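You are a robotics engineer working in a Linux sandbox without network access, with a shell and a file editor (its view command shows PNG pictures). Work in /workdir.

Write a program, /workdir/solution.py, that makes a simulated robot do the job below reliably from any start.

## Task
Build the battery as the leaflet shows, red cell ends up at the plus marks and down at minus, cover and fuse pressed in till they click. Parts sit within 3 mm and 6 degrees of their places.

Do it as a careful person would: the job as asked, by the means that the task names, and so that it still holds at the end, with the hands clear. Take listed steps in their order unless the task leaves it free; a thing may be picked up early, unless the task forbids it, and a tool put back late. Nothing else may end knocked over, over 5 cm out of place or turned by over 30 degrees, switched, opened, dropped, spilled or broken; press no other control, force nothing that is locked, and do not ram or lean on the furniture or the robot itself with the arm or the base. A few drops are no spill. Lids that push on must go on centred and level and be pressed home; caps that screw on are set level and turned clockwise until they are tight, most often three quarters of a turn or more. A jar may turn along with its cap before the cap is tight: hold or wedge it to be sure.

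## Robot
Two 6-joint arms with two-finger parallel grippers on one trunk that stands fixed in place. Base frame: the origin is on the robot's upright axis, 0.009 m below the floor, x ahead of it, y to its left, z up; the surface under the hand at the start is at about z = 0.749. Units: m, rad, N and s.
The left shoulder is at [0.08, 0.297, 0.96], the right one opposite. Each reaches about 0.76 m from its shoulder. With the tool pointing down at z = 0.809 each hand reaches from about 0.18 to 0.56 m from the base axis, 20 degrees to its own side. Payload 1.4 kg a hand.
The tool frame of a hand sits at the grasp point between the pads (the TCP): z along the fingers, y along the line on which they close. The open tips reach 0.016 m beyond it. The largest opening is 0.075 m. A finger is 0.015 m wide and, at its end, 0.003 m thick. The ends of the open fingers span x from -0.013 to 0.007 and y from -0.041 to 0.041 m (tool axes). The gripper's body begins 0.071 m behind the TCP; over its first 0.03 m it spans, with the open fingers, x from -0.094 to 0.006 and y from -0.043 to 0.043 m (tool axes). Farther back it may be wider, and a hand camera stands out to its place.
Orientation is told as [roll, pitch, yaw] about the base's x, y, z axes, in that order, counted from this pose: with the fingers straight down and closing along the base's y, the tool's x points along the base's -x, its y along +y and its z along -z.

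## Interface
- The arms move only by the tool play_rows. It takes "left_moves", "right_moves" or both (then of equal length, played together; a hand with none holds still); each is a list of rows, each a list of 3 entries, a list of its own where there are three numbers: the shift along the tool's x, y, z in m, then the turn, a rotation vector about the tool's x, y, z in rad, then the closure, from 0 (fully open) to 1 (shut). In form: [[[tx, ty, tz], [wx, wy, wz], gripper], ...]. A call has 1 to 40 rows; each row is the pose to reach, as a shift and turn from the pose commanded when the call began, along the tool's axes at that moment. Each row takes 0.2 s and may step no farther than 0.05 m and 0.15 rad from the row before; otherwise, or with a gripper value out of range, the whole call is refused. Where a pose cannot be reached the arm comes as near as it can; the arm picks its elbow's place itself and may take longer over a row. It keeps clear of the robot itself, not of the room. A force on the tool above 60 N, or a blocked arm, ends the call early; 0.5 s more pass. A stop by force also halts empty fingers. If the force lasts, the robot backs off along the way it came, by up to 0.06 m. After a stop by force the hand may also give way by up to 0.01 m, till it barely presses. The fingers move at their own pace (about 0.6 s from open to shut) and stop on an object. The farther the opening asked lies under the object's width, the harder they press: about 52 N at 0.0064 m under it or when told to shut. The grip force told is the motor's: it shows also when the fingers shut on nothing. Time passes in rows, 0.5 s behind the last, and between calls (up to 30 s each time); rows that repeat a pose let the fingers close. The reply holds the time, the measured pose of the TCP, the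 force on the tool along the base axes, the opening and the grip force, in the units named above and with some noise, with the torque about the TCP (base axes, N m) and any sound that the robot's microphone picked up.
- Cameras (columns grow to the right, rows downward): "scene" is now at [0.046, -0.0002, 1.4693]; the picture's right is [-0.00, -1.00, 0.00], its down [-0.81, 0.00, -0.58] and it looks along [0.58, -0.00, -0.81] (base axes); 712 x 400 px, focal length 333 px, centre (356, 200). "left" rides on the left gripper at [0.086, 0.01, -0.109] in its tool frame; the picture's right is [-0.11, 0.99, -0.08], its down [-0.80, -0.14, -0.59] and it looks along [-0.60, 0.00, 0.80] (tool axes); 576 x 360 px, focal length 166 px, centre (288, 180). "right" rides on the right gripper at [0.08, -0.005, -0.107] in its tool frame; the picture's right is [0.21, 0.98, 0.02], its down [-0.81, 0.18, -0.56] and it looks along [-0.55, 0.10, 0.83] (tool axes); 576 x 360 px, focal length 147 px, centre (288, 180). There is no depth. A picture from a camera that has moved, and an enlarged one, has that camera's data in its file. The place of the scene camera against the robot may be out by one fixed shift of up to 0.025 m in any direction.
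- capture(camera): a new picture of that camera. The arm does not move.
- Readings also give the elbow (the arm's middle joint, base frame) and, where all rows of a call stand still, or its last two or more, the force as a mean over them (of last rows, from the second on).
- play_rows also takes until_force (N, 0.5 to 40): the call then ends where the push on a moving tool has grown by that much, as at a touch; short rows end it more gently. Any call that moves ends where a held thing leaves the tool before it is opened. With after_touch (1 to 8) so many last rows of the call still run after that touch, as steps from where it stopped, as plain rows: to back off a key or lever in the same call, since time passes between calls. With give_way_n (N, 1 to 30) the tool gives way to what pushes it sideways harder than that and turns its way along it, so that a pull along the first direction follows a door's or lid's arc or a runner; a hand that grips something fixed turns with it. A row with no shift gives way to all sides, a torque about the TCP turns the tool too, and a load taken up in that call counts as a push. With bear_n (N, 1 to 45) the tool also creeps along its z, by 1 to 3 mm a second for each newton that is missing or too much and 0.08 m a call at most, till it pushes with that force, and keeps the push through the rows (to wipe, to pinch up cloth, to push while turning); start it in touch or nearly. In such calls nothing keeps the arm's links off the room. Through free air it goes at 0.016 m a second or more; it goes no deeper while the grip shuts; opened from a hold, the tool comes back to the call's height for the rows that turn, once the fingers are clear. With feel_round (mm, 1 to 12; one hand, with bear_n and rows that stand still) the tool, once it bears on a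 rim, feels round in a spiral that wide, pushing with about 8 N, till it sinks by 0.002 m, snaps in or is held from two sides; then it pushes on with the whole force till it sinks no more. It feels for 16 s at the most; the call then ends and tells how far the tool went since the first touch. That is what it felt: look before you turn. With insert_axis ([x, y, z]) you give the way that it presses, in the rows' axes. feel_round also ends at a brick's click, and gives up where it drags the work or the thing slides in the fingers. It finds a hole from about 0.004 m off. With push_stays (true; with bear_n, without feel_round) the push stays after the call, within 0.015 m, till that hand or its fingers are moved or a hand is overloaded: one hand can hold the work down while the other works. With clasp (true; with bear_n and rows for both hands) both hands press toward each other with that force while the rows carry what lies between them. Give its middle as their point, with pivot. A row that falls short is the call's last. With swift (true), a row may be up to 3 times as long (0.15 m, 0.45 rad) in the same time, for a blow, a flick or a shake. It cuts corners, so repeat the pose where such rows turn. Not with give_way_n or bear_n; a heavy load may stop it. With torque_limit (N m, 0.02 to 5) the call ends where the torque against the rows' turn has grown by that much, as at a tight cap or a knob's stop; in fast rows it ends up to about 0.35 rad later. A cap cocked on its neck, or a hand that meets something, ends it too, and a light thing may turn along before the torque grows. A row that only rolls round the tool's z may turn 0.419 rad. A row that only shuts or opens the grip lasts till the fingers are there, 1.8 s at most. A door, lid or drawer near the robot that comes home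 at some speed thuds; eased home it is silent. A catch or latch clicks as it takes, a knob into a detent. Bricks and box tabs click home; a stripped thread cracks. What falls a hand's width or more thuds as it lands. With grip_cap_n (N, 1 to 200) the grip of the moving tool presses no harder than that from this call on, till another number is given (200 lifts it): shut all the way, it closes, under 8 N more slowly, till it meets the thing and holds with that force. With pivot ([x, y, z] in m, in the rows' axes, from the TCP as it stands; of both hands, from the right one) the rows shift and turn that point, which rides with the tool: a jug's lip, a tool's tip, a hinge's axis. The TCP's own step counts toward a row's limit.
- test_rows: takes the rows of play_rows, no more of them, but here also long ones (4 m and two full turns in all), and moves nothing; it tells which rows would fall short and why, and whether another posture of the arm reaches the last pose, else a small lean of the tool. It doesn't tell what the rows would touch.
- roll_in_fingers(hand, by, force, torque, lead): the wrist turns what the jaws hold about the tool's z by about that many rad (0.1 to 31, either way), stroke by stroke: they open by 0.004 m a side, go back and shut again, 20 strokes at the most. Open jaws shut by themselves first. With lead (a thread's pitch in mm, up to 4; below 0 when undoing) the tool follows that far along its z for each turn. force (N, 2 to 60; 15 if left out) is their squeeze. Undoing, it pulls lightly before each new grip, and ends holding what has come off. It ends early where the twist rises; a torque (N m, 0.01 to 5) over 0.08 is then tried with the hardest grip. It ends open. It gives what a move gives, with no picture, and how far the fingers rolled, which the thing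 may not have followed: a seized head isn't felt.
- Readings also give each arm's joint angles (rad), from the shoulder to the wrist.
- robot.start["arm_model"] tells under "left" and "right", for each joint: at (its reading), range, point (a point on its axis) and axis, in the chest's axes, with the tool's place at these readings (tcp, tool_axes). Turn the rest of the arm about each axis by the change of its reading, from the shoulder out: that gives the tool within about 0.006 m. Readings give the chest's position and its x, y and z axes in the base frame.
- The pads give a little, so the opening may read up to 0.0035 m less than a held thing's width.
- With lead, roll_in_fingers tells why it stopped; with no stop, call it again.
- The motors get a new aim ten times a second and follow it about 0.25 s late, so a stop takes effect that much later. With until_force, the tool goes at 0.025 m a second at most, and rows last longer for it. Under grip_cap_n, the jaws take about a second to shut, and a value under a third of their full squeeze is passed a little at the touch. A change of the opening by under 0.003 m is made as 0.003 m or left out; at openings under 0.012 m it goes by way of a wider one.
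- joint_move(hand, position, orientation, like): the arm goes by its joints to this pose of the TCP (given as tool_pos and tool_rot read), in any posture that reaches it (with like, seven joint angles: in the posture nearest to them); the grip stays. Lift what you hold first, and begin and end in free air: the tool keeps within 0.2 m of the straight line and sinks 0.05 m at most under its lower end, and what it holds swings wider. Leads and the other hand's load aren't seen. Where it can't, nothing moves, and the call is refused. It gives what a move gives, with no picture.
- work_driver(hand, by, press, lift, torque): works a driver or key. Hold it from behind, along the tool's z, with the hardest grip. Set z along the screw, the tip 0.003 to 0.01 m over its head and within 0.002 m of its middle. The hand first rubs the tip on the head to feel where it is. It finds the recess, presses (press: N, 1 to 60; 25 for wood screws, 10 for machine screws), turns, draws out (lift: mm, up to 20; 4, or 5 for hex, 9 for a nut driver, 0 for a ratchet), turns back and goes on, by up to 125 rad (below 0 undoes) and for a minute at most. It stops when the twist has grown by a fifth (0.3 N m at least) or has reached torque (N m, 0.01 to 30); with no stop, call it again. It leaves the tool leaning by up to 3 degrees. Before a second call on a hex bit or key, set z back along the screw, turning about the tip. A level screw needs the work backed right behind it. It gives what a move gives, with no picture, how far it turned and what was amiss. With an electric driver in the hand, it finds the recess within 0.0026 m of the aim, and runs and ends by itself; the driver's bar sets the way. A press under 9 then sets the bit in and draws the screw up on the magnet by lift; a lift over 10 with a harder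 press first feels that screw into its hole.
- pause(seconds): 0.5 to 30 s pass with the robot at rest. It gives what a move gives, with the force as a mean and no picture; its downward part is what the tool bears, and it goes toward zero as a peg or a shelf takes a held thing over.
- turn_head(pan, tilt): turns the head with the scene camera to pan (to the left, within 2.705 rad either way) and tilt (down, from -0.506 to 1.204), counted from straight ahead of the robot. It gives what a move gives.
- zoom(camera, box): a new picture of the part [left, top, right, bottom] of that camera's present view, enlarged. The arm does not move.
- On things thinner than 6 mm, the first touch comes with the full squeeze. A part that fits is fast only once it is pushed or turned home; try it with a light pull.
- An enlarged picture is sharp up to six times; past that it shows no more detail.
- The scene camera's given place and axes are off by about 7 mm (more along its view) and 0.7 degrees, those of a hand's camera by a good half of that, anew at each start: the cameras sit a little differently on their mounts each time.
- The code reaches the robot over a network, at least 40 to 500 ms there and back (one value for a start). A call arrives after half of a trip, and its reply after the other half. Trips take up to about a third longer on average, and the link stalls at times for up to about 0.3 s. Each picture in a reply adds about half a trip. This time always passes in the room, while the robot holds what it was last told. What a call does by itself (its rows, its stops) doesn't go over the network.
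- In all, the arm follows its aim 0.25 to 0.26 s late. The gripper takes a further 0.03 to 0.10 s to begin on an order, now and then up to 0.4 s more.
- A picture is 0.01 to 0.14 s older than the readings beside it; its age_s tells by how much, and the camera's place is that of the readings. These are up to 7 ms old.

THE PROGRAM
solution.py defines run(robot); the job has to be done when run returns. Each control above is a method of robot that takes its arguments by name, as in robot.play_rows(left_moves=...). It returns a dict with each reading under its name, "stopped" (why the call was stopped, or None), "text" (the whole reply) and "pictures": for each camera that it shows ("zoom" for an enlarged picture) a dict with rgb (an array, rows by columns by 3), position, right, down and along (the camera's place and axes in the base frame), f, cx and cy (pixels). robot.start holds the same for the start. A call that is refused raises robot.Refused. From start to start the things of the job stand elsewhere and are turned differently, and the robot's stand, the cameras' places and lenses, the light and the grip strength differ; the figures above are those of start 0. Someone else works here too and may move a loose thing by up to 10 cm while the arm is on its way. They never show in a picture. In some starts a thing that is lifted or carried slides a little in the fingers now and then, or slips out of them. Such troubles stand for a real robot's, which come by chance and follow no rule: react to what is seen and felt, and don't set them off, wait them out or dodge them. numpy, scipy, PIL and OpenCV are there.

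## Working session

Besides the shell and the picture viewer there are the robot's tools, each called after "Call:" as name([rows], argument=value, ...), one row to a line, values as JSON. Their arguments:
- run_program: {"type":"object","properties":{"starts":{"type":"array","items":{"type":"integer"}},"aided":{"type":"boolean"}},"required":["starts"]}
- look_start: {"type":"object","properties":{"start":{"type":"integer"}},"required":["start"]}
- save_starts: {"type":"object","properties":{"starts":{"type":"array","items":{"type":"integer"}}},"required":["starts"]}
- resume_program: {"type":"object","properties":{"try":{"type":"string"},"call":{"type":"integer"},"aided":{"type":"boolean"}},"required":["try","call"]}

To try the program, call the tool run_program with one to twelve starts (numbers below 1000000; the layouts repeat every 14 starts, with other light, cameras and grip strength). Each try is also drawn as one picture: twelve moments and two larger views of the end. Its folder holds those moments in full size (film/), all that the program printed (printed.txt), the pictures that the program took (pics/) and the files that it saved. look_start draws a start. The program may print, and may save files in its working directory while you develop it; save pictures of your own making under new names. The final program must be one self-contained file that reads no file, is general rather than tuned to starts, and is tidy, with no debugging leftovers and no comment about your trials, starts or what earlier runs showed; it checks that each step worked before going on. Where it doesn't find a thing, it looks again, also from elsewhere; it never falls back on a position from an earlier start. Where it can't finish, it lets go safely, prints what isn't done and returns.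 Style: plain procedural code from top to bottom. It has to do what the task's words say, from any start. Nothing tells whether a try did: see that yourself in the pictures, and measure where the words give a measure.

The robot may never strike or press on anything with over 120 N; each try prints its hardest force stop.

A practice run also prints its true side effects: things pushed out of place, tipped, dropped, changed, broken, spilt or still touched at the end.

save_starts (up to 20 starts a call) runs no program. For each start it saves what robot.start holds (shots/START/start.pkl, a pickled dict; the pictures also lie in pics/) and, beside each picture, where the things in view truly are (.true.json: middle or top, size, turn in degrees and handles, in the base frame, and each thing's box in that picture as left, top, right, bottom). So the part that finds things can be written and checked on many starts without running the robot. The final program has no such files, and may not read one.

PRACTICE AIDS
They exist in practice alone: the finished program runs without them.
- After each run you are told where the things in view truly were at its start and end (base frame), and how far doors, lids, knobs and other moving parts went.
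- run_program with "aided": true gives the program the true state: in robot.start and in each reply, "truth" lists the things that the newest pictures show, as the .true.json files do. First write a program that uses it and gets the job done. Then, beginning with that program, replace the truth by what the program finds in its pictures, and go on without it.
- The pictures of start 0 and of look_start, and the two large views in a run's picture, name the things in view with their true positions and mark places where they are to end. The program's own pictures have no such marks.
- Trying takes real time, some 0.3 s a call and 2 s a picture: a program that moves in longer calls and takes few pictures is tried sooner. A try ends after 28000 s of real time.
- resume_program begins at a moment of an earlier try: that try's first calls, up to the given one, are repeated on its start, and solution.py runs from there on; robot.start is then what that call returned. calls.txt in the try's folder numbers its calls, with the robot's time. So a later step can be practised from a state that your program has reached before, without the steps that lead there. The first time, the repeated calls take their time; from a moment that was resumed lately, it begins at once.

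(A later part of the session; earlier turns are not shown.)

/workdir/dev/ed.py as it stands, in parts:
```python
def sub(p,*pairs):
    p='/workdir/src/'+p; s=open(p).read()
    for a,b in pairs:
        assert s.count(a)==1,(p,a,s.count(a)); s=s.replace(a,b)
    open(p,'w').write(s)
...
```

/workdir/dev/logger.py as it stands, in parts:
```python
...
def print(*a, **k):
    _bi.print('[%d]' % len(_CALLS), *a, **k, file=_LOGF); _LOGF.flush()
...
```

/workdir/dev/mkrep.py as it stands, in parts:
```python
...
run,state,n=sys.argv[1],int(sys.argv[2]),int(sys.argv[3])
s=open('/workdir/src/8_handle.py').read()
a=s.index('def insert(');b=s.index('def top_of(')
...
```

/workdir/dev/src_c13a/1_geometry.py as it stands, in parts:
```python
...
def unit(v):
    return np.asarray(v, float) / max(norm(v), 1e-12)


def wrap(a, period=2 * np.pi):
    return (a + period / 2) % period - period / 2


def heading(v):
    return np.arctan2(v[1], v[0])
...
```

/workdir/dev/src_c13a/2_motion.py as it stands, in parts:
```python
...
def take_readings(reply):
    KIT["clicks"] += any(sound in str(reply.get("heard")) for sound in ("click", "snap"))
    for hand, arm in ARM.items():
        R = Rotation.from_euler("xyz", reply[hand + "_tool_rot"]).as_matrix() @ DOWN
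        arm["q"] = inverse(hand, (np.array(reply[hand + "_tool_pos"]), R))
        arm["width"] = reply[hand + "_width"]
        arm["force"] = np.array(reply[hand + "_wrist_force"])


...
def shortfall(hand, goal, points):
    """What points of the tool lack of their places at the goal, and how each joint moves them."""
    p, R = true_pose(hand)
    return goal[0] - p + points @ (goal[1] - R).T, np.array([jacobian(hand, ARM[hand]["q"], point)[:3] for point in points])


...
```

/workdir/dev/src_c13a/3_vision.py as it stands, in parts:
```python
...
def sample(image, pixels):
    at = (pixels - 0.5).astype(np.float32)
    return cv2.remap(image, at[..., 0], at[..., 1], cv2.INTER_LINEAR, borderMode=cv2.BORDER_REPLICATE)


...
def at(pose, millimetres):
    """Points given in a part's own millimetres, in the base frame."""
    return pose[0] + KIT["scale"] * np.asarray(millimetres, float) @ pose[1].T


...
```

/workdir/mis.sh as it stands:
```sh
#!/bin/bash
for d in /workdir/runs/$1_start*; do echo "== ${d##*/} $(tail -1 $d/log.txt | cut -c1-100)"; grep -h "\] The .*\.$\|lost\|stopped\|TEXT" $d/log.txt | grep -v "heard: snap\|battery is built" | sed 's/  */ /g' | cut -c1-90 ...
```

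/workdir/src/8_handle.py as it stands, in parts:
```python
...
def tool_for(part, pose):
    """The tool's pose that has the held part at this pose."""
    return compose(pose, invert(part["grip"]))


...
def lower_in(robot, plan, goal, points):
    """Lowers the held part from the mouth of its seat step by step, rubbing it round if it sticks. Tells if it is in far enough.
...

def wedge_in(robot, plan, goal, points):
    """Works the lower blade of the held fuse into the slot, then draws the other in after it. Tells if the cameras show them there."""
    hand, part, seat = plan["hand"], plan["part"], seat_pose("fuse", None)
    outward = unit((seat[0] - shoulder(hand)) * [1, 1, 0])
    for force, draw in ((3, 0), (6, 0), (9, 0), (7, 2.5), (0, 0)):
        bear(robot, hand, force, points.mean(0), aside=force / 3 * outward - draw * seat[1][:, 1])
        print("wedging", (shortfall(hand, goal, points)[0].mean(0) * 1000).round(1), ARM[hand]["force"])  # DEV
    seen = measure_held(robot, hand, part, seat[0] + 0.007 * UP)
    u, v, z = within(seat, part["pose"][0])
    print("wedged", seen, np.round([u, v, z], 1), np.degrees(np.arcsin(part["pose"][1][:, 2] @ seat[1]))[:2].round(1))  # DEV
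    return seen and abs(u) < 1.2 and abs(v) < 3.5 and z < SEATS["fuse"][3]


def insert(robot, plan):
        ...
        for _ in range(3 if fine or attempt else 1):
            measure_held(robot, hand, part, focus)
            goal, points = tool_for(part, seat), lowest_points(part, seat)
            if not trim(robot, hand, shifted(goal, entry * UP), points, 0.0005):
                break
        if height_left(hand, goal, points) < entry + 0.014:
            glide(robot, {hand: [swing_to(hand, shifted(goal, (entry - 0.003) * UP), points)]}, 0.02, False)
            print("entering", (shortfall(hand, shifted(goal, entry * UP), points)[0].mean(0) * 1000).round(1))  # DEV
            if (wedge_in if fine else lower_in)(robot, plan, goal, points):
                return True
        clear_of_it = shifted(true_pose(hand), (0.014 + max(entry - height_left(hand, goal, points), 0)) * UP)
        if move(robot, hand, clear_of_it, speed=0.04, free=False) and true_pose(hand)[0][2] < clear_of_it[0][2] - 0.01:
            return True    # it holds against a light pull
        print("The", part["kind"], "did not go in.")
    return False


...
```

```bash
cd /workdir && cat > dev/x.py <<'EOF'
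from ed import *
sub('1_geometry.py', ('''def wrap(a, period=2 * np.pi):
    return (a + period / 2) % period - period / 2


''', ''))
sub('2_motion.py', ('arm["force"] = np.array(reply[hand + "_wrist_force"])', 'arm["force"] = np.array(reply[hand + "_wrist_force"])  # DEV'))
sub('3_vision.py', ('''    at = (pixels - 0.5).astype(np.float32)
    return cv2.remap(image, at[..., 0], at[..., 1],''', '''    grid = (pixels - 0.5).astype(np.float32)
    return cv2.remap(image, grid[..., 0], grid[..., 1],'''))
sub('8_handle.py', ('def wedge_in(robot, plan, goal, points):', 'def wedge_in(robot, plan, points):'),
 ('    outward = unit((seat[0]', '    away = unit((seat[0]'), ('aside=force / 3 * outward', 'aside=force / 3 * away'),
 ('print("wedging", (shortfall(hand, goal, points)', 'print("wedging", (shortfall(hand, tool_for(part, plan["to"]), points)'),
 ('if (wedge_in if fine else lower_in)(robot, plan, goal, points):', 'if wedge_in(robot, plan, points) if fine else lower_in(robot, plan, goal, points):'))
EOF
cd dev && python3 x.py && cd .. && ./build.sh final && python3 dev/lint.py | head -5; awk 'length>140' solution.py; ./build.sh && cp -r src dev/src_c13b && cd dev && X=0.38 python3 t_plan.py 2>&1 | tail -30 | cut -c1-220
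```

```text
unused top ['run']
UNDEFINED in move {'free', 'speed'}
key never read left
key never read spacer
2167 lines; longest [144, 145, 146, 148, 148] 10
        aims += [aim + rub * min(1, (20 - k) / 6) * (strain(hand, rz(k)[:, 0], point) + [0, 0, 0, 0, 0, 0.02 * np.sin(0.6 * k)]) for k in range(21)]
        out += [(project({"pose": mounts[hand], "f": 1, "centre": 0}, end) - seen) / 0.002 for hand in ARM for end, seen in ARM[hand]["tips"]]
    sections = [(TIP[2], -0.0065, 0.006, 0.003), (-0.012, -0.034, 0.007, 0.008), (-0.055, -0.095, 0.008, 0.024), (-0.075, -0.095, 0.008, 0.026)]
            + [corners((-0.095, -0.046, -0.18), (0.008, 0.046, -0.064)), camera + corners((-0.013, -0.013, -0.025), (0.013, 0.013, 0)) @ axes.T])
                + [grasp(4 * R[:, 2] * [1, 1, 0] + [0, 0, COVER_TOP + 1.0], R, pad_corner(R, -UP), 26.2, 1.5, aside=0.011 * (1 + R[2, 2]) * UP)
        for angle in np.radians(np.arange(0, 360 if abs(face[2, 2]) < 0.5 else 30 if kind == "cell" else 180, 45 if kind == "cell" else 30)):
    return at(part["grip"], points.mean(0, keepdims=True) if part["kind"] == "cell" else points[np.argsort(points @ [0.1, 1, 0.1])[[0, -1]]])
        holds = [grasp((u, side * HANDLE_V, HANDLE_TOP - 4), R, mid_pad(8), 8)["pose"] for u in (-30, 0, 30) for R in leaning(0, range(0, 45, 5))]
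        costs = [pose_cost(maps, hand, compose(KIT["board"], hold), 26) + (0 if reachable(hand, compose(goal, hold)) else np.inf) for hold in holds]
    return (part["pose"][0] - seat[0])[2] / KIT["scale"] if upright and norm(off[:2]) < 2.7 + fuse and abs(off[2]) < enough + 1.5 else np.inf
multiprocessing.pool.RemoteTraceback: 
"""
Traceback (most recent call last):
  File "/workdir/dev/t_plan.py", line 12, in one
    A,K,V=pickle.load(open(run+'/scene.pkl','rb'));ARM.update(A);KIT.update(K,loose=pickle.load(open(run+'/loose.pkl','rb')),built=[]);KIT['home']=KIT['board']
                      ~~~~^^^^^^^^^^^^^^^^^^^^^^^
FileNotFoundError: [Errno 2] No such file or directory: 'runs/010_start1/scene.pkl'
"""

The above exception was the direct cause of the following exception:

Traceback (most recent call last):
  File "/workdir/dev/t_plan.py", line 30, in <module>
    with Pool(2) as p: p.map(one,[r for r in RUNS if not sys.argv[1:] or r.split('start')[1] in sys.argv[1:]],1)
                       ~~~~~^^^^^^^^^^^^^^^^^^^^^^^^^^^^^^^^^^^^^^^^^^^^^^^^^^^^^^^^^^^^^^^^^^^^^^^^^^^^^^^^^^^^
FileNotFoundError: [Errno 2] No such file or directory: 'runs/010_start1/scene.pkl'
```

```bash
cd /workdir && X=0.38 timeout 550 python3 dev/t_plan.py 2>&1 | tail -30 | cut -c1-260
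```

```text
_start0 -0.028 23s . . . . . . . . . . spa:rw49,0>0,c3.1 con:rw17,0>0,c3.2 cov:lw55,10>10,c3.1 fus:rw19,-30>61,d5,c8.3
_start1 -0.07 29s . . . . . . . . . . spa:rw45,0>0,c3.3 con:rw15,6>0,c2.8 cov:lw25,-1>-1,c11.1*75,185 cov:lw25,-45>45,c6.4 fus:rw18,-15>-15,c8.6*-100,-92 fus:rw18,-34>58,d5,c5.6
_start2 -0.029 26s . . . . . . . . . . spa:rw49,0>0,c3.0 con:rw17,-1>0,c2.9 cov:lw55,10>10,c3.3 fus:rw20,-15>-15,c8.6*-120,60 fus:lw20,-30>61,d5,c5.9
_start3 -0.085 29s . . . . . . . . . . spa:rw47,6>0,c2.6 con:rw16,0>0,c2.9 cov:lw26,-1>-1,c13.2*75,185 cov:rw26,49>-41,c8.9*-100,-92 cov:rw53,0>0,c2.7 fus:rw19,-15>-15,c8.2*-95,-240 fus:rw19,-30>61,d5,c5.6
_start5 -0.085 28s . . . . . . . . . . spa:rw49,0>0,c3.2 con:rw17,0>0,c2.7 cov:lw55,20>20,c3.1 fus:rw19,0>0,c8.6*-90,-115 fus:rw19,-34>58,d5,c5.5
_start7 -0.108 27s . . . . . . . . . . spa:rw49,-4>0,c2.7 con:rw17,6>0,c3.0 cov:lw27,-38>52,c7.6 fus:rw20,0>0,c11.6*-95,-240 fus:rw19,-30>61,d5,c5.6
_start8 -0.045 28s . . . . . . . . . . spa:rw48,0>0,c3.0 con:rw17,0>0,c2.8 cov:lw72,10>10,c13.0*75,130 cov:lw27,-32>58,c6.7 fus:rw19,-15>-15,c8.7*-90,-115 fus:rw19,-30>61,d5,c5.9
_start9 -0.077 23s . . . . . . . . . . spa:rw48,0>0,c3.0 con:rw17,-1>0,c2.6 cov:rw72,29>30,c14.7*75,130 cov:rw27,-32>58,c7.1 fus:rw19,-30>61,d5,c5.6
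start10 -0.104 22s . . . . . . . . . . spa:rw48,-5>0,c3.0 con:rw16,0>0,c3.0 cov:lw55,20>20,c3.3 fus:rw19,-34>58,d5,c5.5
start11 -0.111 28s . . . . . . . . . . spa:rw49,1>0,c3.2 con:rw17,0>0,c2.9 cov:rw27,49>-41,c8.7*-90,-115 cov:rw55,0>0,c2.8 fus:rw20,-10>-10,c11.7*-90,-115 fus:rw19,-34>58,d5,c5.7
start12 -0.147 26s . . . . . . . . . . spa:rw48,-1>0,c3.1 con:rw16,-1>0,c3.0 cov:rw54,20>20,c3.4 fus:rw19,-15>-15,c9.0*-90,-115 fus:rw19,-34>58,d5,c6.0
start13 -0.043 49s STRAY cel:lw18,29>30,c3.1*-103,-30 . . . . . . . cel:lw18,0>0,c7.7*-103,-30 cel:rw18,-30>60,c5.4 . . spa:rw47,5>0,c2.7 con:rw16,0>0,c2.7 cov:rw26,49>-41,c8.9*-100,-92 cov:rw53,10>10,c2.7 fus:rw19,0>0,c12.5*-95,-240 fus:rw19,-30>61,d5,c5.6
```

Call:
run_program(starts=[224,225,226,227,228,229,230,231,233,234,235,237])

```text
start 224: the program ran to its end; ended at 971 s after 612 calls; force stops 0; side effects: none; picture: runs/058_start224/film.png
truly, at the start (base frame, m): battery cell middle [0.455, 0.061, 0.795], turned -118.0 degrees; battery cell middle [0.459, 0.144, 0.795], turned 114.0 degrees; battery cell middle [0.44, 0.176, 0.795], turned 150.0 degrees; battery cell middle [0.445, 0.28, 0.795], turned -72.0 degrees; battery cell middle [0.497, 0.063, 0.795], turned 76.0 degrees; battery cell middle [0.485, 0.19, 0.795], turned 96.0 degrees; battery cell middle [0.496, 0.226, 0.795], turned -162.0 degrees; battery cell middle [0.558, 0.103, 0.795], turned 46.0 degrees; battery cell middle [0.53, 0.146, 0.795], turned -35.0 degrees; battery cell middle [0.579, 0.21, 0.795], turned -20.0 degrees; cell spacer middle [0.608, -0.187, 0.779], turned 86.0 degrees; contact board middle [0.688, -0.174, 0.776], turned 103.0 degrees; battery cover middle [0.673, 0.205, 0.802], turned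 95.0 degrees; blade fuse middle [0.501, -0.153, 0.764], turned -149.0 degrees; blue t-shirt middle [0.507, 0.489, 0.781], its own corners (two of the hem, then the upper outer ends) [[0.431, 0.472, 0.751], [0.501, 0.491, 0.751], [0.57, 0.395, 0.75], [0.444, 0.557, 0.75]], the middle of its top edge [0.594, 0.475, 0.754], 20% lying open; battery base middle [0.593, 0.003, 0.775], turned -83.0 degrees
truly, at the end (base frame, m): battery cell middle [0.125, -0.135, 0.055], turned -81.0 degrees; battery cell middle [0.595, -0.05, 0.8], turned -165.0 degrees; battery cell middle [0.617, -0.048, 0.8], turned 155.0 degrees; battery cell middle [0.584, 0.041, 0.8], turned -21.0 degrees; battery cell middle [0.615, -0.025, 0.8], turned 37.0 degrees; battery cell middle [0.587, 0.018, 0.8], turned 89.0 degrees; battery cell middle [0.59, -0.005, 0.8], turned -128.0 degrees; battery cell middle [0.608, 0.043, 0.8], turned 81.0 degrees; battery cell middle [0.612, -0.002, 0.8], turned -87.0 degrees; battery cell middle [0.61, 0.02, 0.8], turned -43.0 degrees; cell spacer middle [0.614, -0.188, 0.779], turned 85.0 degrees; contact board middle [0.695, -0.175, 0.776], turned 103.0 degrees; battery cover middle [0.682, 0.203, 0.802], turned 94.0 degrees; blade fuse middle [0.508, -0.153, 0.764], turned -150.0 degrees; blue t-shirt middle [0.507, 0.489, 0.781], its own corners (two of the hem, then the upper outer ends) [[0.431, 0.472, 0.751], [0.501, 0.491, 0.751], [0.57, 0.395, 0.75], [0.444, 0.557, 0.75]], the middle of its top edge [0.594, 0.475, 0.754], 20% lying open; folded blue t-shirt middle [0.614, -0.471, 0.801], turned -83.0 degrees
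real s 1278 cpu 188

start 225: the program ran to its end; ended at 1111 s after 690 calls; force stops 1, the hardest at 70 N; side effects: none; picture: runs/058_start225/film.png
truly, at the start (base frame, m): battery cell middle [0.453, 0.036, 0.781], turned -130.0 degrees; battery cell middle [0.449, 0.084, 0.781], turned 88.0 degrees; battery cell middle [0.431, 0.15, 0.781], turned 85.0 degrees; battery cell middle [0.441, 0.204, 0.781], turned 71.0 degrees; battery cell middle [0.484, -0.001, 0.781], turned -34.0 degrees; battery cell middle [0.492, 0.089, 0.781], turned -61.0 degrees; battery cell middle [0.485, 0.159, 0.781], turned 67.0 degrees; battery cell middle [0.53, 0.022, 0.781], turned -160.0 degrees; battery cell middle [0.534, 0.092, 0.781], turned 65.0 degrees; battery cell middle [0.53, 0.139, 0.781], turned 161.0 degrees; cell spacer middle [0.565, -0.222, 0.766], turned -85.0 degrees; contact board middle [0.658, -0.23, 0.761], turned -59.0 degrees; battery cover middle [0.626, 0.078, 0.775], turned 94.0 degrees; blade fuse middle [0.459, -0.202, 0.752], turned -109.0 degrees; blue t-shirt middle [0.495, 0.44, 0.77], its own corners (two of the hem, then the upper outer ends) [[0.419, 0.425, 0.74], [0.49, 0.442, 0.74], [0.555, 0.344, 0.74], [0.435, 0.51, 0.74]], the middle of its top edge [0.582, 0.424, 0.744], 20% lying open; battery base middle [0.568, -0.049, 0.762], turned -85.0 degrees
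truly, at the end (base frame, m): battery cell middle [0.584, -0.077, 0.785], turned 174.0 degrees; battery cell middle [0.559, -0.036, 0.785], turned 63.0 degrees; battery cell middle [0.563, -0.078, 0.785], turned 60.0 degrees; battery cell middle [0.564, -0.099, 0.785], turned -59.0 degrees; battery cell middle [0.58, -0.035, 0.785], turned -45.0 degrees; battery cell middle [0.585, -0.097, 0.785], turned -116.0 degrees; battery cell middle [0.561, -0.057, 0.785], turned 43.0 degrees; battery cell middle [0.581, -0.055, 0.785], turned 12.0 degrees; battery cell middle [0.557, -0.015, 0.785], turned 137.0 degrees; cell spacer middle [0.571, -0.056, 0.817], turned -85.0 degrees; contact board middle [0.571, -0.056, 0.824], turned 95.0 degrees; battery cover middle [0.571, -0.056, 0.804], turned 95.0 degrees; blade fuse middle [0.571, -0.056, 0.844], turned 94.0 degrees; blue t-shirt middle [0.495, 0.44, 0.77], its own corners (two of the hem, then the upper outer ends) [[0.419, 0.425, 0.74], [0.49, 0.442, 0.74], [0.555, 0.344, 0.74], [0.435, 0.51, 0.74]], the middle of its top edge [0.582, 0.424, 0.744], 20% lying open; folded blue t-shirt middle [0.576, -0.523, 0.79], turned -85.0 degrees; folded blue t-shirt middle [0.577, -0.522, 0.769], turned -83.0 degrees
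real s 1421 cpu 109

start 226: the program ran to its end; ended at 1042 s after 654 calls; force stops 0; side effects: none; picture: runs/058_start226/film.png
truly, at the start (base frame, m): battery cell middle [0.461, -0.01, 0.779], turned -165.0 degrees; battery cell middle [0.444, 0.147, 0.779], turned 123.0 degrees; battery cell middle [0.451, 0.203, 0.779], turned 13.0 degrees; battery cell middle [0.478, 0.27, 0.779], turned 51.0 degrees; battery cell middle [0.482, 0.076, 0.779], turned 97.0 degrees; battery cell middle [0.505, 0.155, 0.779], turned -74.0 degrees; battery cell middle [0.506, 0.207, 0.779], turned -78.0 degrees; battery cell middle [0.524, 0.087, 0.779], turned 53.0 degrees; battery cell middle [0.538, 0.146, 0.779], turned -25.0 degrees; battery cell middle [0.552, 0.18, 0.779], turned -162.0 degrees; cell spacer middle [0.55, -0.216, 0.763], turned 89.0 degrees; contact board middle [0.644, -0.217, 0.759], turned -91.0 degrees; battery cover middle [0.682, 0.141, 0.785], turned 82.0 degrees; blade fuse middle [0.44, -0.246, 0.748], turned -80.0 degrees; blue t-shirt middle [0.551, 0.464, 0.764], its own corners (two of the hem, then the upper outer ends) [[0.473, 0.458, 0.734], [0.545, 0.468, 0.734], [0.601, 0.363, 0.734], [0.498, 0.541, 0.734]], the middle of its top edge [0.635, 0.44, 0.738], 20% lying open; battery base middle [0.573, -0.029, 0.759], turned -91.0 degrees
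truly, at the end (base frame, m): battery cell middle [0.588, -0.015, 0.783], turned 179.0 degrees; battery cell middle [0.587, -0.083, 0.783], turned 78.0 degrees; battery cell middle [0.564, -0.06, 0.783], turned 13.0 degrees; battery cell middle [0.564, -0.037, 0.783], turned 21.0 degrees; battery cell middle [0.565, 0.009, 0.783], turned 127.0 degrees; battery cell middle [0.587, -0.06, 0.783], turned -106.0 degrees; battery cell middle [0.588, 0.008, 0.783], turned 67.0 degrees; battery cell middle [0.564, -0.083, 0.783], turned 123.0 degrees; cell spacer middle [0.576, -0.038, 0.819], turned 89.0 degrees; contact board middle [0.576, -0.038, 0.826], turned -91.0 degrees; battery cover middle [0.576, -0.038, 0.804], turned 89.0 degrees; blade fuse middle [0.576, -0.037, 0.848], turned 89.0 degrees; folded blue t-shirt middle [0.532, -0.501, 0.785], turned -91.0 degrees; folded blue t-shirt middle [0.533, -0.5, 0.763], turned -89.0 degrees; blue t-shirt middle [0.551, 0.464, 0.764], its own corners (two of the hem, then the upper outer ends) [[0.473, 0.458, 0.734], [0.545, 0.468, 0.734], [0.601, 0.363, 0.734], [0.498, 0.541, 0.734]], the middle of its top edge [0.635, 0.44, 0.738], 20% lying open; folded blue t-shirt middle [0.536, -0.508, 0.743], turned -92.0 degrees
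real s 1318 cpu 108

start 227: the program ran to its end; ended at 1061 s after 676 calls; force stops 0; side effects: none; picture: runs/058_start227/film.png
truly, at the start (base frame, m): battery cell middle [0.412, -0.042, 0.789], turned -155.0 degrees; battery cell middle [0.447, 0.039, 0.789], turned -135.0 degrees; battery cell middle [0.434, 0.135, 0.789], turned -11.0 degrees; battery cell middle [0.453, 0.19, 0.789], turned 46.0 degrees; battery cell middle [0.496, -0.06, 0.789], turned -174.0 degrees; battery cell middle [0.49, 0.086, 0.789], turned -67.0 degrees; battery cell middle [0.48, 0.119, 0.789], turned -147.0 degrees; battery cell middle [0.512, -0.011, 0.789], turned -80.0 degrees; battery cell middle [0.533, 0.057, 0.789], turned -178.0 degrees; battery cell middle [0.537, 0.106, 0.789], turned -140.0 degrees; cell spacer middle [0.587, -0.264, 0.77], turned 31.0 degrees; contact board middle [0.479, -0.284, 0.77], turned 103.0 degrees; battery cover middle [0.59, 0.082, 0.783], turned 81.0 degrees; blade fuse middle [0.388, -0.263, 0.759], turned 101.0 degrees; folded blue t-shirt middle [0.462, -0.561, 0.796], turned -95.0 degrees; folded blue t-shirt middle [0.464, -0.56, 0.775], turned -94.0 degrees
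truly, at the end (base frame, m): battery cell middle [0.558, -0.081, 0.793], turned -174.0 degrees; battery cell middle [0.561, -0.059, 0.793], turned -110.0 degrees; battery cell middle [0.553, -0.146, 0.793], turned 6.0 degrees; battery cell middle [0.535, -0.1, 0.793], turned 9.0 degrees; battery cell middle [0.555, -0.124, 0.793], turned -149.0 degrees; battery cell middle [0.531, -0.144, 0.793], turned 133.0 degrees; battery cell middle [0.556, -0.102, 0.793], turned -40.0 degrees; battery cell middle [0.539, -0.057, 0.793], turned -129.0 degrees; cell spacer middle [0.546, -0.102, 0.827], turned 85.0 degrees; contact board middle [0.545, -0.102, 0.833], turned -95.0 degrees; battery cover middle [0.546, -0.102, 0.813], turned -95.0 degrees; blade fuse middle [0.546, -0.101, 0.854], turned 84.0 degrees; folded blue t-shirt middle [0.462, -0.561, 0.796], turned -95.0 degrees; folded blue t-shirt middle [0.464, -0.56, 0.775], turned -94.0 degrees; folded blue t-shirt middle [0.466, -0.568, 0.754], turned -97.0 degrees; blue t-shirt middle [0.558, 0.4, 0.776], its own corners (two of the hem, then the upper outer ends) [[0.48, 0.4, 0.746], [0.553, 0.404, 0.746], [0.6, 0.295, 0.746], [0.511, 0.48, 0.746]], the middle of its top edge [0.641, 0.368, 0.75], 20% lying open
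real s 1314 cpu 119

start 228: the program ran to its end; ended at 1440 s after 788 calls; force stops 0; side effects: none; picture: runs/058_start228/film.png
truly, at the start (base frame, m): battery cell middle [0.441, 0.034, 0.783], turned -91.0 degrees; battery cell middle [0.442, 0.149, 0.783], turned 138.0 degrees; battery cell middle [0.426, 0.224, 0.783], turned -42.0 degrees; battery cell middle [0.456, 0.266, 0.783], turned 61.0 degrees; battery cell middle [0.488, 0.039, 0.783], turned 176.0 degrees; battery cell middle [0.487, 0.177, 0.783], turned 145.0 degrees; battery cell middle [0.466, 0.214, 0.783], turned -11.0 degrees; battery cell middle [0.537, 0.102, 0.783], turned 132.0 degrees; battery cell middle [0.535, 0.153, 0.783], turned -78.0 degrees; battery cell middle [0.533, 0.205, 0.783], turned 164.0 degrees; cell spacer middle [0.538, -0.198, 0.767], turned 84.0 degrees; contact board middle [0.623, -0.187, 0.764], turned 102.0 degrees; battery cover middle [0.648, 0.175, 0.777], turned 11.0 degrees; blade fuse middle [0.414, -0.178, 0.74], turned -90.0 degrees; folded blue t-shirt middle [0.549, -0.474, 0.789], turned -87.0 degrees; folded blue t-shirt middle [0.55, -0.473, 0.768], turned -86.0 degrees
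truly, at the end (base frame, m): battery cell middle [0.585, -0.028, 0.788], turned -76.0 degrees; battery cell middle [0.584, -0.005, 0.788], turned 172.0 degrees; battery cell middle [0.563, -0.029, 0.788], turned -40.0 degrees; battery cell middle [0.56, 0.039, 0.788], turned 36.0 degrees; battery cell middle [0.583, 0.018, 0.788], turned 180.0 degrees; battery cell middle [0.56, 0.016, 0.788], turned 133.0 degrees; battery cell middle [0.562, -0.007, 0.788], turned -8.0 degrees; battery cell middle [0.582, 0.04, 0.788], turned 78.0 degrees; battery cell middle [0.587, -0.05, 0.788], turned -121.0 degrees; battery cell middle [0.564, -0.052, 0.788], turned -38.0 degrees; cell spacer middle [0.573, -0.006, 0.823], turned 93.0 degrees; contact board middle [0.445, 0.048, 0.755], turned -27.0 degrees; battery cover middle [0.506, -0.116, 0.792], turned -136.0 degrees; blade fuse middle [0.472, -0.037, 0.753], turned -57.0 degrees; blue t-shirt middle [0.515, 0.491, 0.769], its own corners (two of the hem, then the upper outer ends) [[0.438, 0.48, 0.739], [0.51, 0.494, 0.739], [0.57, 0.392, 0.739], [0.458, 0.564, 0.739]], the middle of its top edge [0.601, 0.471, 0.743], 20% lying open; folded blue t-shirt middle [0.549, -0.474, 0.789], turned -87.0 degrees
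real s 1925 cpu 438

start 229: the program ran to its end; ended at 1150 s after 648 calls; force stops 0; side effects: none; picture: runs/058_start229/film.png
truly, at the start (base frame, m): battery cell middle [0.429, 0.009, 0.78], turned 83.0 degrees; battery cell middle [0.44, 0.082, 0.78], turned -64.0 degrees; battery cell middle [0.436, 0.133, 0.78], turned -143.0 degrees; battery cell middle [0.413, 0.173, 0.78], turned -73.0 degrees; battery cell middle [0.488, 0.059, 0.78], turned 146.0 degrees; battery cell middle [0.484, 0.111, 0.78], turned -34.0 degrees; battery cell middle [0.48, 0.162, 0.78], turned 14.0 degrees; battery cell middle [0.536, 0.037, 0.78], turned -11.0 degrees; battery cell middle [0.527, 0.117, 0.78], turned 50.0 degrees; battery cell middle [0.588, 0.095, 0.78], turned -177.0 degrees; cell spacer middle [0.559, -0.251, 0.764], turned -86.0 degrees; contact board middle [0.663, -0.247, 0.76], turned 127.0 degrees; battery cover middle [0.646, 0.14, 0.786], turned -72.0 degrees; blade fuse middle [0.45, -0.309, 0.749], turned -17.0 degrees; battery base middle [0.566, -0.064, 0.76], turned -86.0 degrees; blue t-shirt middle [0.503, 0.425, 0.765], its own corners (two of the hem, then the upper outer ends) [[0.426, 0.413, 0.735], [0.497, 0.428, 0.735], [0.561, 0.328, 0.735], [0.444, 0.497, 0.735]], the middle of its top edge [0.589, 0.407, 0.739], 20% lying open
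truly, at the end (base frame, m): battery cell middle [0.582, -0.05, 0.784], turned 57.0 degrees; battery cell middle [0.584, -0.072, 0.784], turned -30.0 degrees; battery cell middle [0.563, -0.097, 0.784], turned -168.0 degrees; battery cell middle [0.564, -0.119, 0.784], turned -128.0 degrees; battery cell middle [0.585, -0.095, 0.784], turned 90.0 degrees; battery cell middle [0.561, -0.074, 0.784], turned 2.0 degrees; battery cell middle [0.581, -0.027, 0.784], turned 39.0 degrees; cell spacer middle [0.572, -0.073, 0.819], turned -86.0 degrees; contact board middle [0.572, -0.074, 0.826], turned -86.0 degrees; battery cover middle [0.572, -0.073, 0.805], turned -86.0 degrees; blade fuse middle [0.572, -0.073, 0.847], turned 94.0 degrees; blue t-shirt middle [0.503, 0.425, 0.765], its own corners (two of the hem, then the upper outer ends) [[0.426, 0.413, 0.735], [0.497, 0.428, 0.735], [0.561, 0.328, 0.735], [0.444, 0.497, 0.735]], the middle of its top edge [0.589, 0.407, 0.739], 20% lying open; folded blue t-shirt middle [0.564, -0.538, 0.786], turned -86.0 degrees; folded blue t-shirt middle [0.565, -0.537, 0.765], turned -85.0 degrees; folded blue t-shirt middle [0.57, -0.545, 0.744], turned -87.0 degrees
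real s 1407 cpu 106

start 230: the program ran to its end; ended at 1216 s after 684 calls; force stops 0; side effects: none; picture: runs/058_start230/film.png
truly, at the start (base frame, m): battery cell middle [0.398, 0.033, 0.785], turned -56.0 degrees; battery cell middle [0.412, 0.123, 0.785], turned -4.0 degrees; battery cell middle [0.391, 0.159, 0.785], turned 98.0 degrees; battery cell middle [0.394, 0.247, 0.785], turned 154.0 degrees; battery cell middle [0.45, 0.047, 0.785], turned 83.0 degrees; battery cell middle [0.458, 0.15, 0.785], turned -13.0 degrees; battery cell middle [0.456, 0.202, 0.785], turned 122.0 degrees; battery cell middle [0.506, 0.074, 0.785], turned -57.0 degrees; battery cell middle [0.505, 0.126, 0.785], turned 51.0 degrees; battery cell middle [0.535, 0.158, 0.785], turned 97.0 degrees; cell spacer middle [0.608, -0.229, 0.769], turned -95.0 degrees; contact board middle [0.505, -0.227, 0.763], turned 134.0 degrees; battery cover middle [0.593, 0.184, 0.779], turned -62.0 degrees; blade fuse middle [0.412, -0.276, 0.755], turned 77.0 degrees; battery base middle [0.532, -0.028, 0.765], turned -88.0 degrees; blue t-shirt middle [0.49, 0.463, 0.771], its own corners (two of the hem, then the upper outer ends) [[0.412, 0.454, 0.741], [0.484, 0.466, 0.741], [0.544, 0.364, 0.741], [0.434, 0.537, 0.741]], the middle of its top edge [0.575, 0.442, 0.745], 20% lying open
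truly, at the end (base frame, m): battery cell middle [0.552, -0.012, 0.789], turned -85.0 degrees; battery cell middle [0.53, -0.058, 0.789], turned -32.0 degrees; battery cell middle [0.552, -0.035, 0.789], turned 115.0 degrees; battery cell middle [0.531, -0.081, 0.789], turned 6.0 degrees; battery cell middle [0.553, -0.058, 0.789], turned 85.0 degrees; battery cell middle [0.554, -0.08, 0.789], turned -72.0 degrees; battery cell middle [0.53, -0.036, 0.789], turned 95.0 degrees; battery cell middle [0.529, -0.013, 0.789], turned 38.0 degrees; battery cell middle [0.528, 0.01, 0.789], turned 83.0 degrees; cell spacer middle [0.541, -0.035, 0.825], turned -89.0 degrees; contact board middle [0.541, -0.036, 0.832], turned -89.0 degrees; battery cover middle [0.541, -0.035, 0.81], turned -89.0 degrees; blade fuse middle [0.541, -0.035, 0.853], turned 89.0 degrees; blue t-shirt middle [0.49, 0.463, 0.771], its own corners (two of the hem, then the upper outer ends) [[0.412, 0.454, 0.741], [0.484, 0.466, 0.741], [0.544, 0.364, 0.741], [0.434, 0.537, 0.741]], the middle of its top edge [0.575, 0.442, 0.745], 20% lying open; folded blue t-shirt middle [0.51, -0.502, 0.791], turned -88.0 degrees; folded blue t-shirt middle [0.512, -0.501, 0.77], turned -87.0 degrees
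real s 1477 cpu 107

start 231: the program ran to its end; ended at 1159 s after 729 calls; force stops 0; side effects: none; picture: runs/058_start231/film.png
truly, at the start (base frame, m): battery cell middle [0.416, 0.003, 0.788], turned 130.0 degrees; battery cell middle [0.429, 0.034, 0.788], turned -40.0 degrees; battery cell middle [0.394, 0.086, 0.788], turned -22.0 degrees; battery cell middle [0.391, 0.237, 0.776], turned -126.0 degrees; battery cell middle [0.461, 0.032, 0.788], turned -7.0 degrees; battery cell middle [0.436, 0.077, 0.788], turned -127.0 degrees; battery cell middle [0.468, 0.113, 0.788], turned 148.0 degrees; battery cell middle [0.487, 0.002, 0.788], turned -38.0 degrees; battery cell middle [0.506, 0.06, 0.788], turned -137.0 degrees; battery cell middle [0.503, 0.112, 0.788], turned -141.0 degrees; cell spacer middle [0.5, -0.279, 0.768], turned -179.0 degrees; contact board middle [0.61, -0.294, 0.766], turned 102.0 degrees; battery cover middle [0.586, 0.107, 0.782], turned -68.0 degrees; blade fuse middle [0.444, -0.224, 0.757], turned 100.0 degrees; battery base middle [0.537, -0.093, 0.768], turned -87.0 degrees; battery kit board middle [0.537, -0.098, 0.767], turned -87.0 degrees
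truly, at the end (base frame, m): battery cell middle [0.553, -0.077, 0.792], turned 102.0 degrees; battery cell middle [0.556, -0.145, 0.792], turned -157.0 degrees; battery cell middle [0.529, -0.055, 0.792], turned -153.0 degrees; battery cell middle [0.551, -0.054, 0.792], turned -78.0 degrees; battery cell middle [0.531, -0.101, 0.792], turned 121.0 degrees; battery cell middle [0.554, -0.099, 0.792], turned -88.0 degrees; battery cell middle [0.555, -0.122, 0.792], turned -152.0 degrees; cell spacer middle [0.542, -0.1, 0.828], turned -87.0 degrees; contact board middle [0.542, -0.1, 0.834], turned -86.0 degrees; battery cover middle [0.543, -0.1, 0.813], turned 93.0 degrees; blade fuse middle [0.542, -0.1, 0.856], turned 92.0 degrees; blue t-shirt middle [0.482, 0.397, 0.774], its own corners (two of the hem, then the upper outer ends) [[0.405, 0.386, 0.744], [0.476, 0.4, 0.744], [0.538, 0.299, 0.743], [0.424, 0.47, 0.743]], the middle of its top edge [0.568, 0.378, 0.747], 20% lying open; folded blue t-shirt middle [0.528, -0.567, 0.794], turned -87.0 degrees; folded blue t-shirt middle [0.529, -0.566, 0.773], turned -86.0 degrees; folded blue t-shirt middle [0.533, -0.574, 0.752], turned -88.0 degrees
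real s 1492 cpu 134

start 233: the program ran to its end; ended at 961 s after 642 calls; force stops 0; side effects: none; picture: runs/058_start233/film.png
truly, at the start (base frame, m): battery cell middle [0.428, -0.014, 0.791], turned 145.0 degrees; battery cell middle [0.429, 0.058, 0.791], turned -161.0 degrees; battery cell middle [0.445, 0.157, 0.791], turned -125.0 degrees; battery cell middle [0.432, 0.188, 0.791], turned 80.0 degrees; battery cell middle [0.485, 0.048, 0.791], turned 112.0 degrees; battery cell middle [0.468, 0.096, 0.791], turned -22.0 degrees; battery cell middle [0.486, 0.171, 0.791], turned -93.0 degrees; battery cell middle [0.505, 0.01, 0.791], turned 50.0 degrees; battery cell middle [0.534, 0.068, 0.791], turned 111.0 degrees; battery cell middle [0.547, 0.097, 0.791], turned -2.0 degrees; cell spacer middle [0.497, -0.271, 0.775], turned 83.0 degrees; contact board middle [0.599, -0.293, 0.771], turned 129.0 degrees; battery cover middle [0.643, 0.032, 0.785], turned 101.0 degrees; blade fuse middle [0.398, -0.336, 0.76], turned 143.0 degrees; folded blue t-shirt middle [0.449, -0.554, 0.797], turned -96.0 degrees; folded blue t-shirt middle [0.45, -0.553, 0.776], turned -95.0 degrees
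truly, at the end (base frame, m): battery cell middle [0.556, -0.075, 0.795], turned 121.0 degrees; battery cell middle [0.558, -0.052, 0.795], turned -137.0 degrees; battery cell middle [0.533, -0.072, 0.795], turned -143.0 degrees; battery cell middle [0.525, -0.14, 0.795], turned 88.0 degrees; battery cell middle [0.55, -0.12, 0.795], turned 105.0 degrees; battery cell middle [0.547, -0.143, 0.795], turned 2.0 degrees; battery cell middle [0.536, -0.05, 0.795], turned -100.0 degrees; battery cell middle [0.527, -0.117, 0.795], turned 106.0 degrees; battery cell middle [0.53, -0.095, 0.795], turned -27.0 degrees; cell spacer middle [0.542, -0.096, 0.83], turned 83.0 degrees; contact board middle [0.541, -0.096, 0.837], turned -97.0 degrees; battery cover middle [0.542, -0.096, 0.816], turned 83.0 degrees; blade fuse middle [0.542, -0.096, 0.859], turned 82.0 degrees; folded blue t-shirt middle [0.449, -0.554, 0.797], turned -96.0 degrees; folded blue t-shirt middle [0.45, -0.553, 0.776], turned -95.0 degrees; folded blue t-shirt middle [0.453, -0.561, 0.755], turned -98.0 degrees
real s 1221 cpu 98

start 234: the program ran to its end; ended at 1226 s after 745 calls; force stops 0; side effects: none; picture: runs/058_start234/film.png
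truly, at the start (base frame, m): battery cell middle [0.383, 0.028, 0.791], turned 6.0 degrees; battery cell middle [0.401, 0.058, 0.791], turned -117.0 degrees; battery cell middle [0.393, 0.136, 0.791], turned -128.0 degrees; battery cell middle [0.414, 0.25, 0.778], turned -144.0 degrees; battery cell middle [0.46, 0.001, 0.791], turned -16.0 degrees; battery cell middle [0.447, 0.085, 0.791], turned -168.0 degrees; battery cell middle [0.446, 0.137, 0.791], turned 66.0 degrees; battery cell middle [0.495, 0.009, 0.791], turned -114.0 degrees; battery cell middle [0.494, 0.06, 0.791], turned 118.0 degrees; battery cell middle [0.538, 0.131, 0.791], turned -10.0 degrees; cell spacer middle [0.486, -0.303, 0.773], turned 76.0 degrees; contact board middle [0.596, -0.278, 0.771], turned -89.0 degrees; battery cover middle [0.606, 0.084, 0.797], turned 106.0 degrees; blade fuse middle [0.422, -0.229, 0.76], turned 70.0 degrees; blue t-shirt middle [0.483, 0.398, 0.776], its own corners (two of the hem, then the upper outer ends) [[0.405, 0.39, 0.746], [0.478, 0.401, 0.746], [0.536, 0.298, 0.746], [0.428, 0.472, 0.746]], the middle of its top edge [0.568, 0.376, 0.75], 20% lying open; battery base middle [0.52, -0.094, 0.771], turned -89.0 degrees
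truly, at the end (base frame, m): battery cell middle [0.539, -0.082, 0.795], turned -24.0 degrees; battery cell middle [0.538, -0.059, 0.795], turned -78.0 degrees; battery cell middle [0.517, -0.127, 0.795], turned -172.0 degrees; battery cell middle [0.516, -0.105, 0.795], turned -127.0 degrees; battery cell middle [0.539, -0.127, 0.795], turned -30.0 degrees; battery cell middle [0.54, -0.15, 0.795], turned -140.0 degrees; battery cell middle [0.516, -0.06, 0.795], turned 52.0 degrees; battery cell middle [0.539, -0.104, 0.795], turned -68.0 degrees; battery cell middle [0.517, -0.15, 0.795], turned -11.0 degrees; cell spacer middle [0.528, -0.105, 0.83], turned 91.0 degrees; contact board middle [0.528, -0.105, 0.837], turned -89.0 degrees; battery cover middle [0.528, -0.105, 0.816], turned 91.0 degrees; blade fuse middle [0.528, -0.105, 0.859], turned 90.0 degrees; blue t-shirt middle [0.483, 0.398, 0.776], its own corners (two of the hem, then the upper outer ends) [[0.405, 0.39, 0.746], [0.478, 0.401, 0.746], [0.536, 0.298, 0.746], [0.428, 0.472, 0.746]], the middle of its top edge [0.568, 0.376, 0.75], 20% lying open; folded blue t-shirt middle [0.493, -0.567, 0.797], turned -89.0 degrees; folded blue t-shirt middle [0.494, -0.567, 0.776], turned -88.0 degrees
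real s 1579 cpu 105

start 235: the program ran to its end; ended at 1140 s after 656 calls; force stops 0; side effects: none; picture: runs/058_start235/film.png
truly, at the start (base frame, m): battery cell middle [0.438, -0.004, 0.791], turned -62.0 degrees; battery cell middle [0.437, 0.047, 0.791], turned -130.0 degrees; battery cell middle [0.437, 0.099, 0.791], turned -163.0 degrees; battery cell middle [0.436, 0.15, 0.791], turned -166.0 degrees; battery cell middle [0.467, -0.114, 0.791], turned -79.0 degrees; battery cell middle [0.483, 0.074, 0.791], turned 164.0 degrees; battery cell middle [0.483, 0.125, 0.791], turned 6.0 degrees; battery cell middle [0.531, -0.003, 0.791], turned -60.0 degrees; battery cell middle [0.53, 0.049, 0.791], turned -143.0 degrees; battery cell middle [0.552, 0.093, 0.791], turned 118.0 degrees; cell spacer middle [0.513, -0.294, 0.775], turned -85.0 degrees; contact board middle [0.606, -0.295, 0.771], turned 103.0 degrees; battery cover middle [0.622, 0.088, 0.785], turned -87.0 degrees; blade fuse middle [0.427, -0.195, 0.76], turned -59.0 degrees; battery base middle [0.555, -0.106, 0.771], turned -89.0 degrees; battery kit board middle [0.555, -0.111, 0.77], turned -89.0 degrees
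truly, at the end (base frame, m): battery cell middle [0.572, -0.135, 0.795], turned -90.0 degrees; battery cell middle [0.573, -0.158, 0.795], turned -132.0 degrees; battery cell middle [0.549, -0.113, 0.795], turned 166.0 degrees; battery cell middle [0.572, -0.09, 0.795], turned -78.0 degrees; battery cell middle [0.549, -0.09, 0.795], turned 150.0 degrees; battery cell middle [0.548, -0.067, 0.795], turned -8.0 degrees; battery cell middle [0.55, -0.136, 0.795], turned -172.0 degrees; battery cell middle [0.55, -0.158, 0.795], turned 89.0 degrees; cell spacer middle [0.561, -0.113, 0.831], turned 91.0 degrees; contact board middle [0.56, -0.113, 0.837], turned -89.0 degrees; battery cover middle [0.56, -0.113, 0.816], turned -89.0 degrees; blade fuse middle [0.56, -0.112, 0.859], turned 91.0 degrees; blue t-shirt middle [0.521, 0.387, 0.777], its own corners (two of the hem, then the upper outer ends) [[0.443, 0.378, 0.747], [0.515, 0.39, 0.747], [0.573, 0.286, 0.746], [0.466, 0.461, 0.746]], the middle of its top edge [0.606, 0.364, 0.751], 20% lying open; folded blue t-shirt middle [0.525, -0.579, 0.797], turned -89.0 degrees; folded blue t-shirt middle [0.527, -0.578, 0.776], turned -88.0 degrees; folded blue t-shirt middle [0.53, -0.586, 0.755], turned -91.0 degrees
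real s 1388 cpu 107

start 237: the program ran to its end; ended at 1165 s after 748 calls; force stops 0; side effects: none; picture: runs/058_start237/film.png
truly, at the start (base frame, m): battery cell middle [0.368, 0.042, 0.755], turned -97.0 degrees; battery cell middle [0.43, 0.094, 0.791], turned 126.0 degrees; battery cell middle [0.446, 0.164, 0.791], turned -47.0 degrees; battery cell middle [0.482, 0.247, 0.791], turned 4.0 degrees; battery cell middle [0.443, 0.037, 0.791], turned 35.0 degrees; battery cell middle [0.49, 0.137, 0.791], turned 61.0 degrees; battery cell middle [0.492, 0.187, 0.791], turned 105.0 degrees; battery cell middle [0.52, 0.037, 0.791], turned -6.0 degrees; battery cell middle [0.534, 0.11, 0.791], turned -148.0 degrees; battery cell middle [0.536, 0.16, 0.791], turned 3.0 degrees; cell spacer middle [0.523, -0.197, 0.774], turned 70.0 degrees; contact board middle [0.615, -0.225, 0.772], turned 88.0 degrees; battery cover middle [0.626, 0.14, 0.785], turned 4.0 degrees; blade fuse middle [0.437, -0.257, 0.761], turned -73.0 degrees; folded blue t-shirt middle [0.498, -0.512, 0.798], turned -92.0 degrees; folded blue t-shirt middle [0.499, -0.512, 0.777], turned -91.0 degrees
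truly, at the end (base frame, m): battery cell middle [0.543, -0.093, 0.795], turned 107.0 degrees; battery cell middle [0.567, -0.05, 0.795], turned 143.0 degrees; battery cell middle [0.544, -0.071, 0.795], turned -63.0 degrees; battery cell middle [0.545, -0.049, 0.795], turned -28.0 degrees; battery cell middle [0.568, -0.028, 0.795], turned 31.0 degrees; battery cell middle [0.546, -0.027, 0.795], turned 44.0 degrees; battery cell middle [0.566, -0.072, 0.795], turned 88.0 degrees; battery cell middle [0.565, -0.094, 0.795], turned 165.0 degrees; battery cell middle [0.547, -0.004, 0.795], turned 16.0 degrees; cell spacer middle [0.556, -0.049, 0.83], turned 88.0 degrees; contact board middle [0.556, -0.05, 0.836], turned 88.0 degrees; battery cover middle [0.556, -0.049, 0.815], turned -92.0 degrees; blade fuse middle [0.556, -0.049, 0.857], turned 87.0 degrees; folded blue t-shirt middle [0.498, -0.512, 0.798], turned -92.0 degrees; folded blue t-shirt middle [0.499, -0.512, 0.777], turned -91.0 degrees; folded blue t-shirt middle [0.503, -0.519, 0.756], turned -93.0 degrees
real s 1472 cpu 134
```

```bash
cd /workdir && ./mis.sh 058
```

```text
== 058_start224 [612] Not done: 1 x cell to be built in; 1 x spacer to be built in; 1 x contact board to be built in
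[243] TEXT stopped in row 8 (left hand): the held thing left the tool; the commanded pose  [243] A move was stopped: stopped in row 8 (left hand): the held thing left the tool; the  [244] TEXT heard: thud [252] The cell is not in its seat. [255] lost cell [ 12. -40. 42.] [255] lost cell [-126. 76. 32.] [323] lost cell [-66. 230. 32.] [323] lost cell [-63. 212. 28.] [354] The cell did not go in. [408] TEXT stopped in row 8 (right hand): the held thing left the tool; the commanded pose [408] A move was stopped: stopped in row 8 (right hand): the held thing left the tool; the [410] The cell was not gripped. [505] The cell is not where it was. [556] The cell was not gripped. [563] lost cell [ 50. -132. 9.] 

== 058_start225 [690] The battery is built.
[494] The cover was not gripped. [658] A move was stopped: stopped in row 4 (right hand): the force on the tool passed its  

== 058_start226 [654] The battery is built.

== 058_start227 [676] The battery is built.

== 058_start228 [788] Not done: 1 x spacer to be built in; 1 x contact board to be built in; 1 x cover to be built i
[125] TEXT stopped in row 7 (left hand): the held thing left the tool; the commanded pose  [125] A move was stopped: stopped in row 7 (left hand): the held thing left the tool; the  [134] The cell is not in its seat. [137] lost cell [11. 22. 48.] [263] The cell did not go in. [317] The cell did not go in. [600] The contact board did not go in. [669] TEXT stopped in row 9 (right hand): the held thing left the tool; the commanded pose [669] A move was stopped: stopped in row 9 (right hand): the held thing left the tool; the [678] The cover is not in its seat. [687] lost cover [ 2. -1. 50.] [687] lost spacer [-1. 1. 70.] 

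== 058_start229 [648] The battery is built.

== 058_start230 [684] The battery is built.

== 058_start231 [729] The battery is built.
[469] The contact board did not go in. [570] The fuse was not gripped. [577] lost fuse [ -94. -121. 2.] 

== 058_start233 [642] The battery is built.

== 058_start234 [745] The battery is built.
[131] The cell was not gripped. [640] The fuse is not in its seat. 

== 058_start235 [656] The battery is built.

== 058_start237 [748] The battery is built.
[115] lost cell [-103. -24. 9.] [205] The cell did not go in. [324] The cell did not go in. 
```

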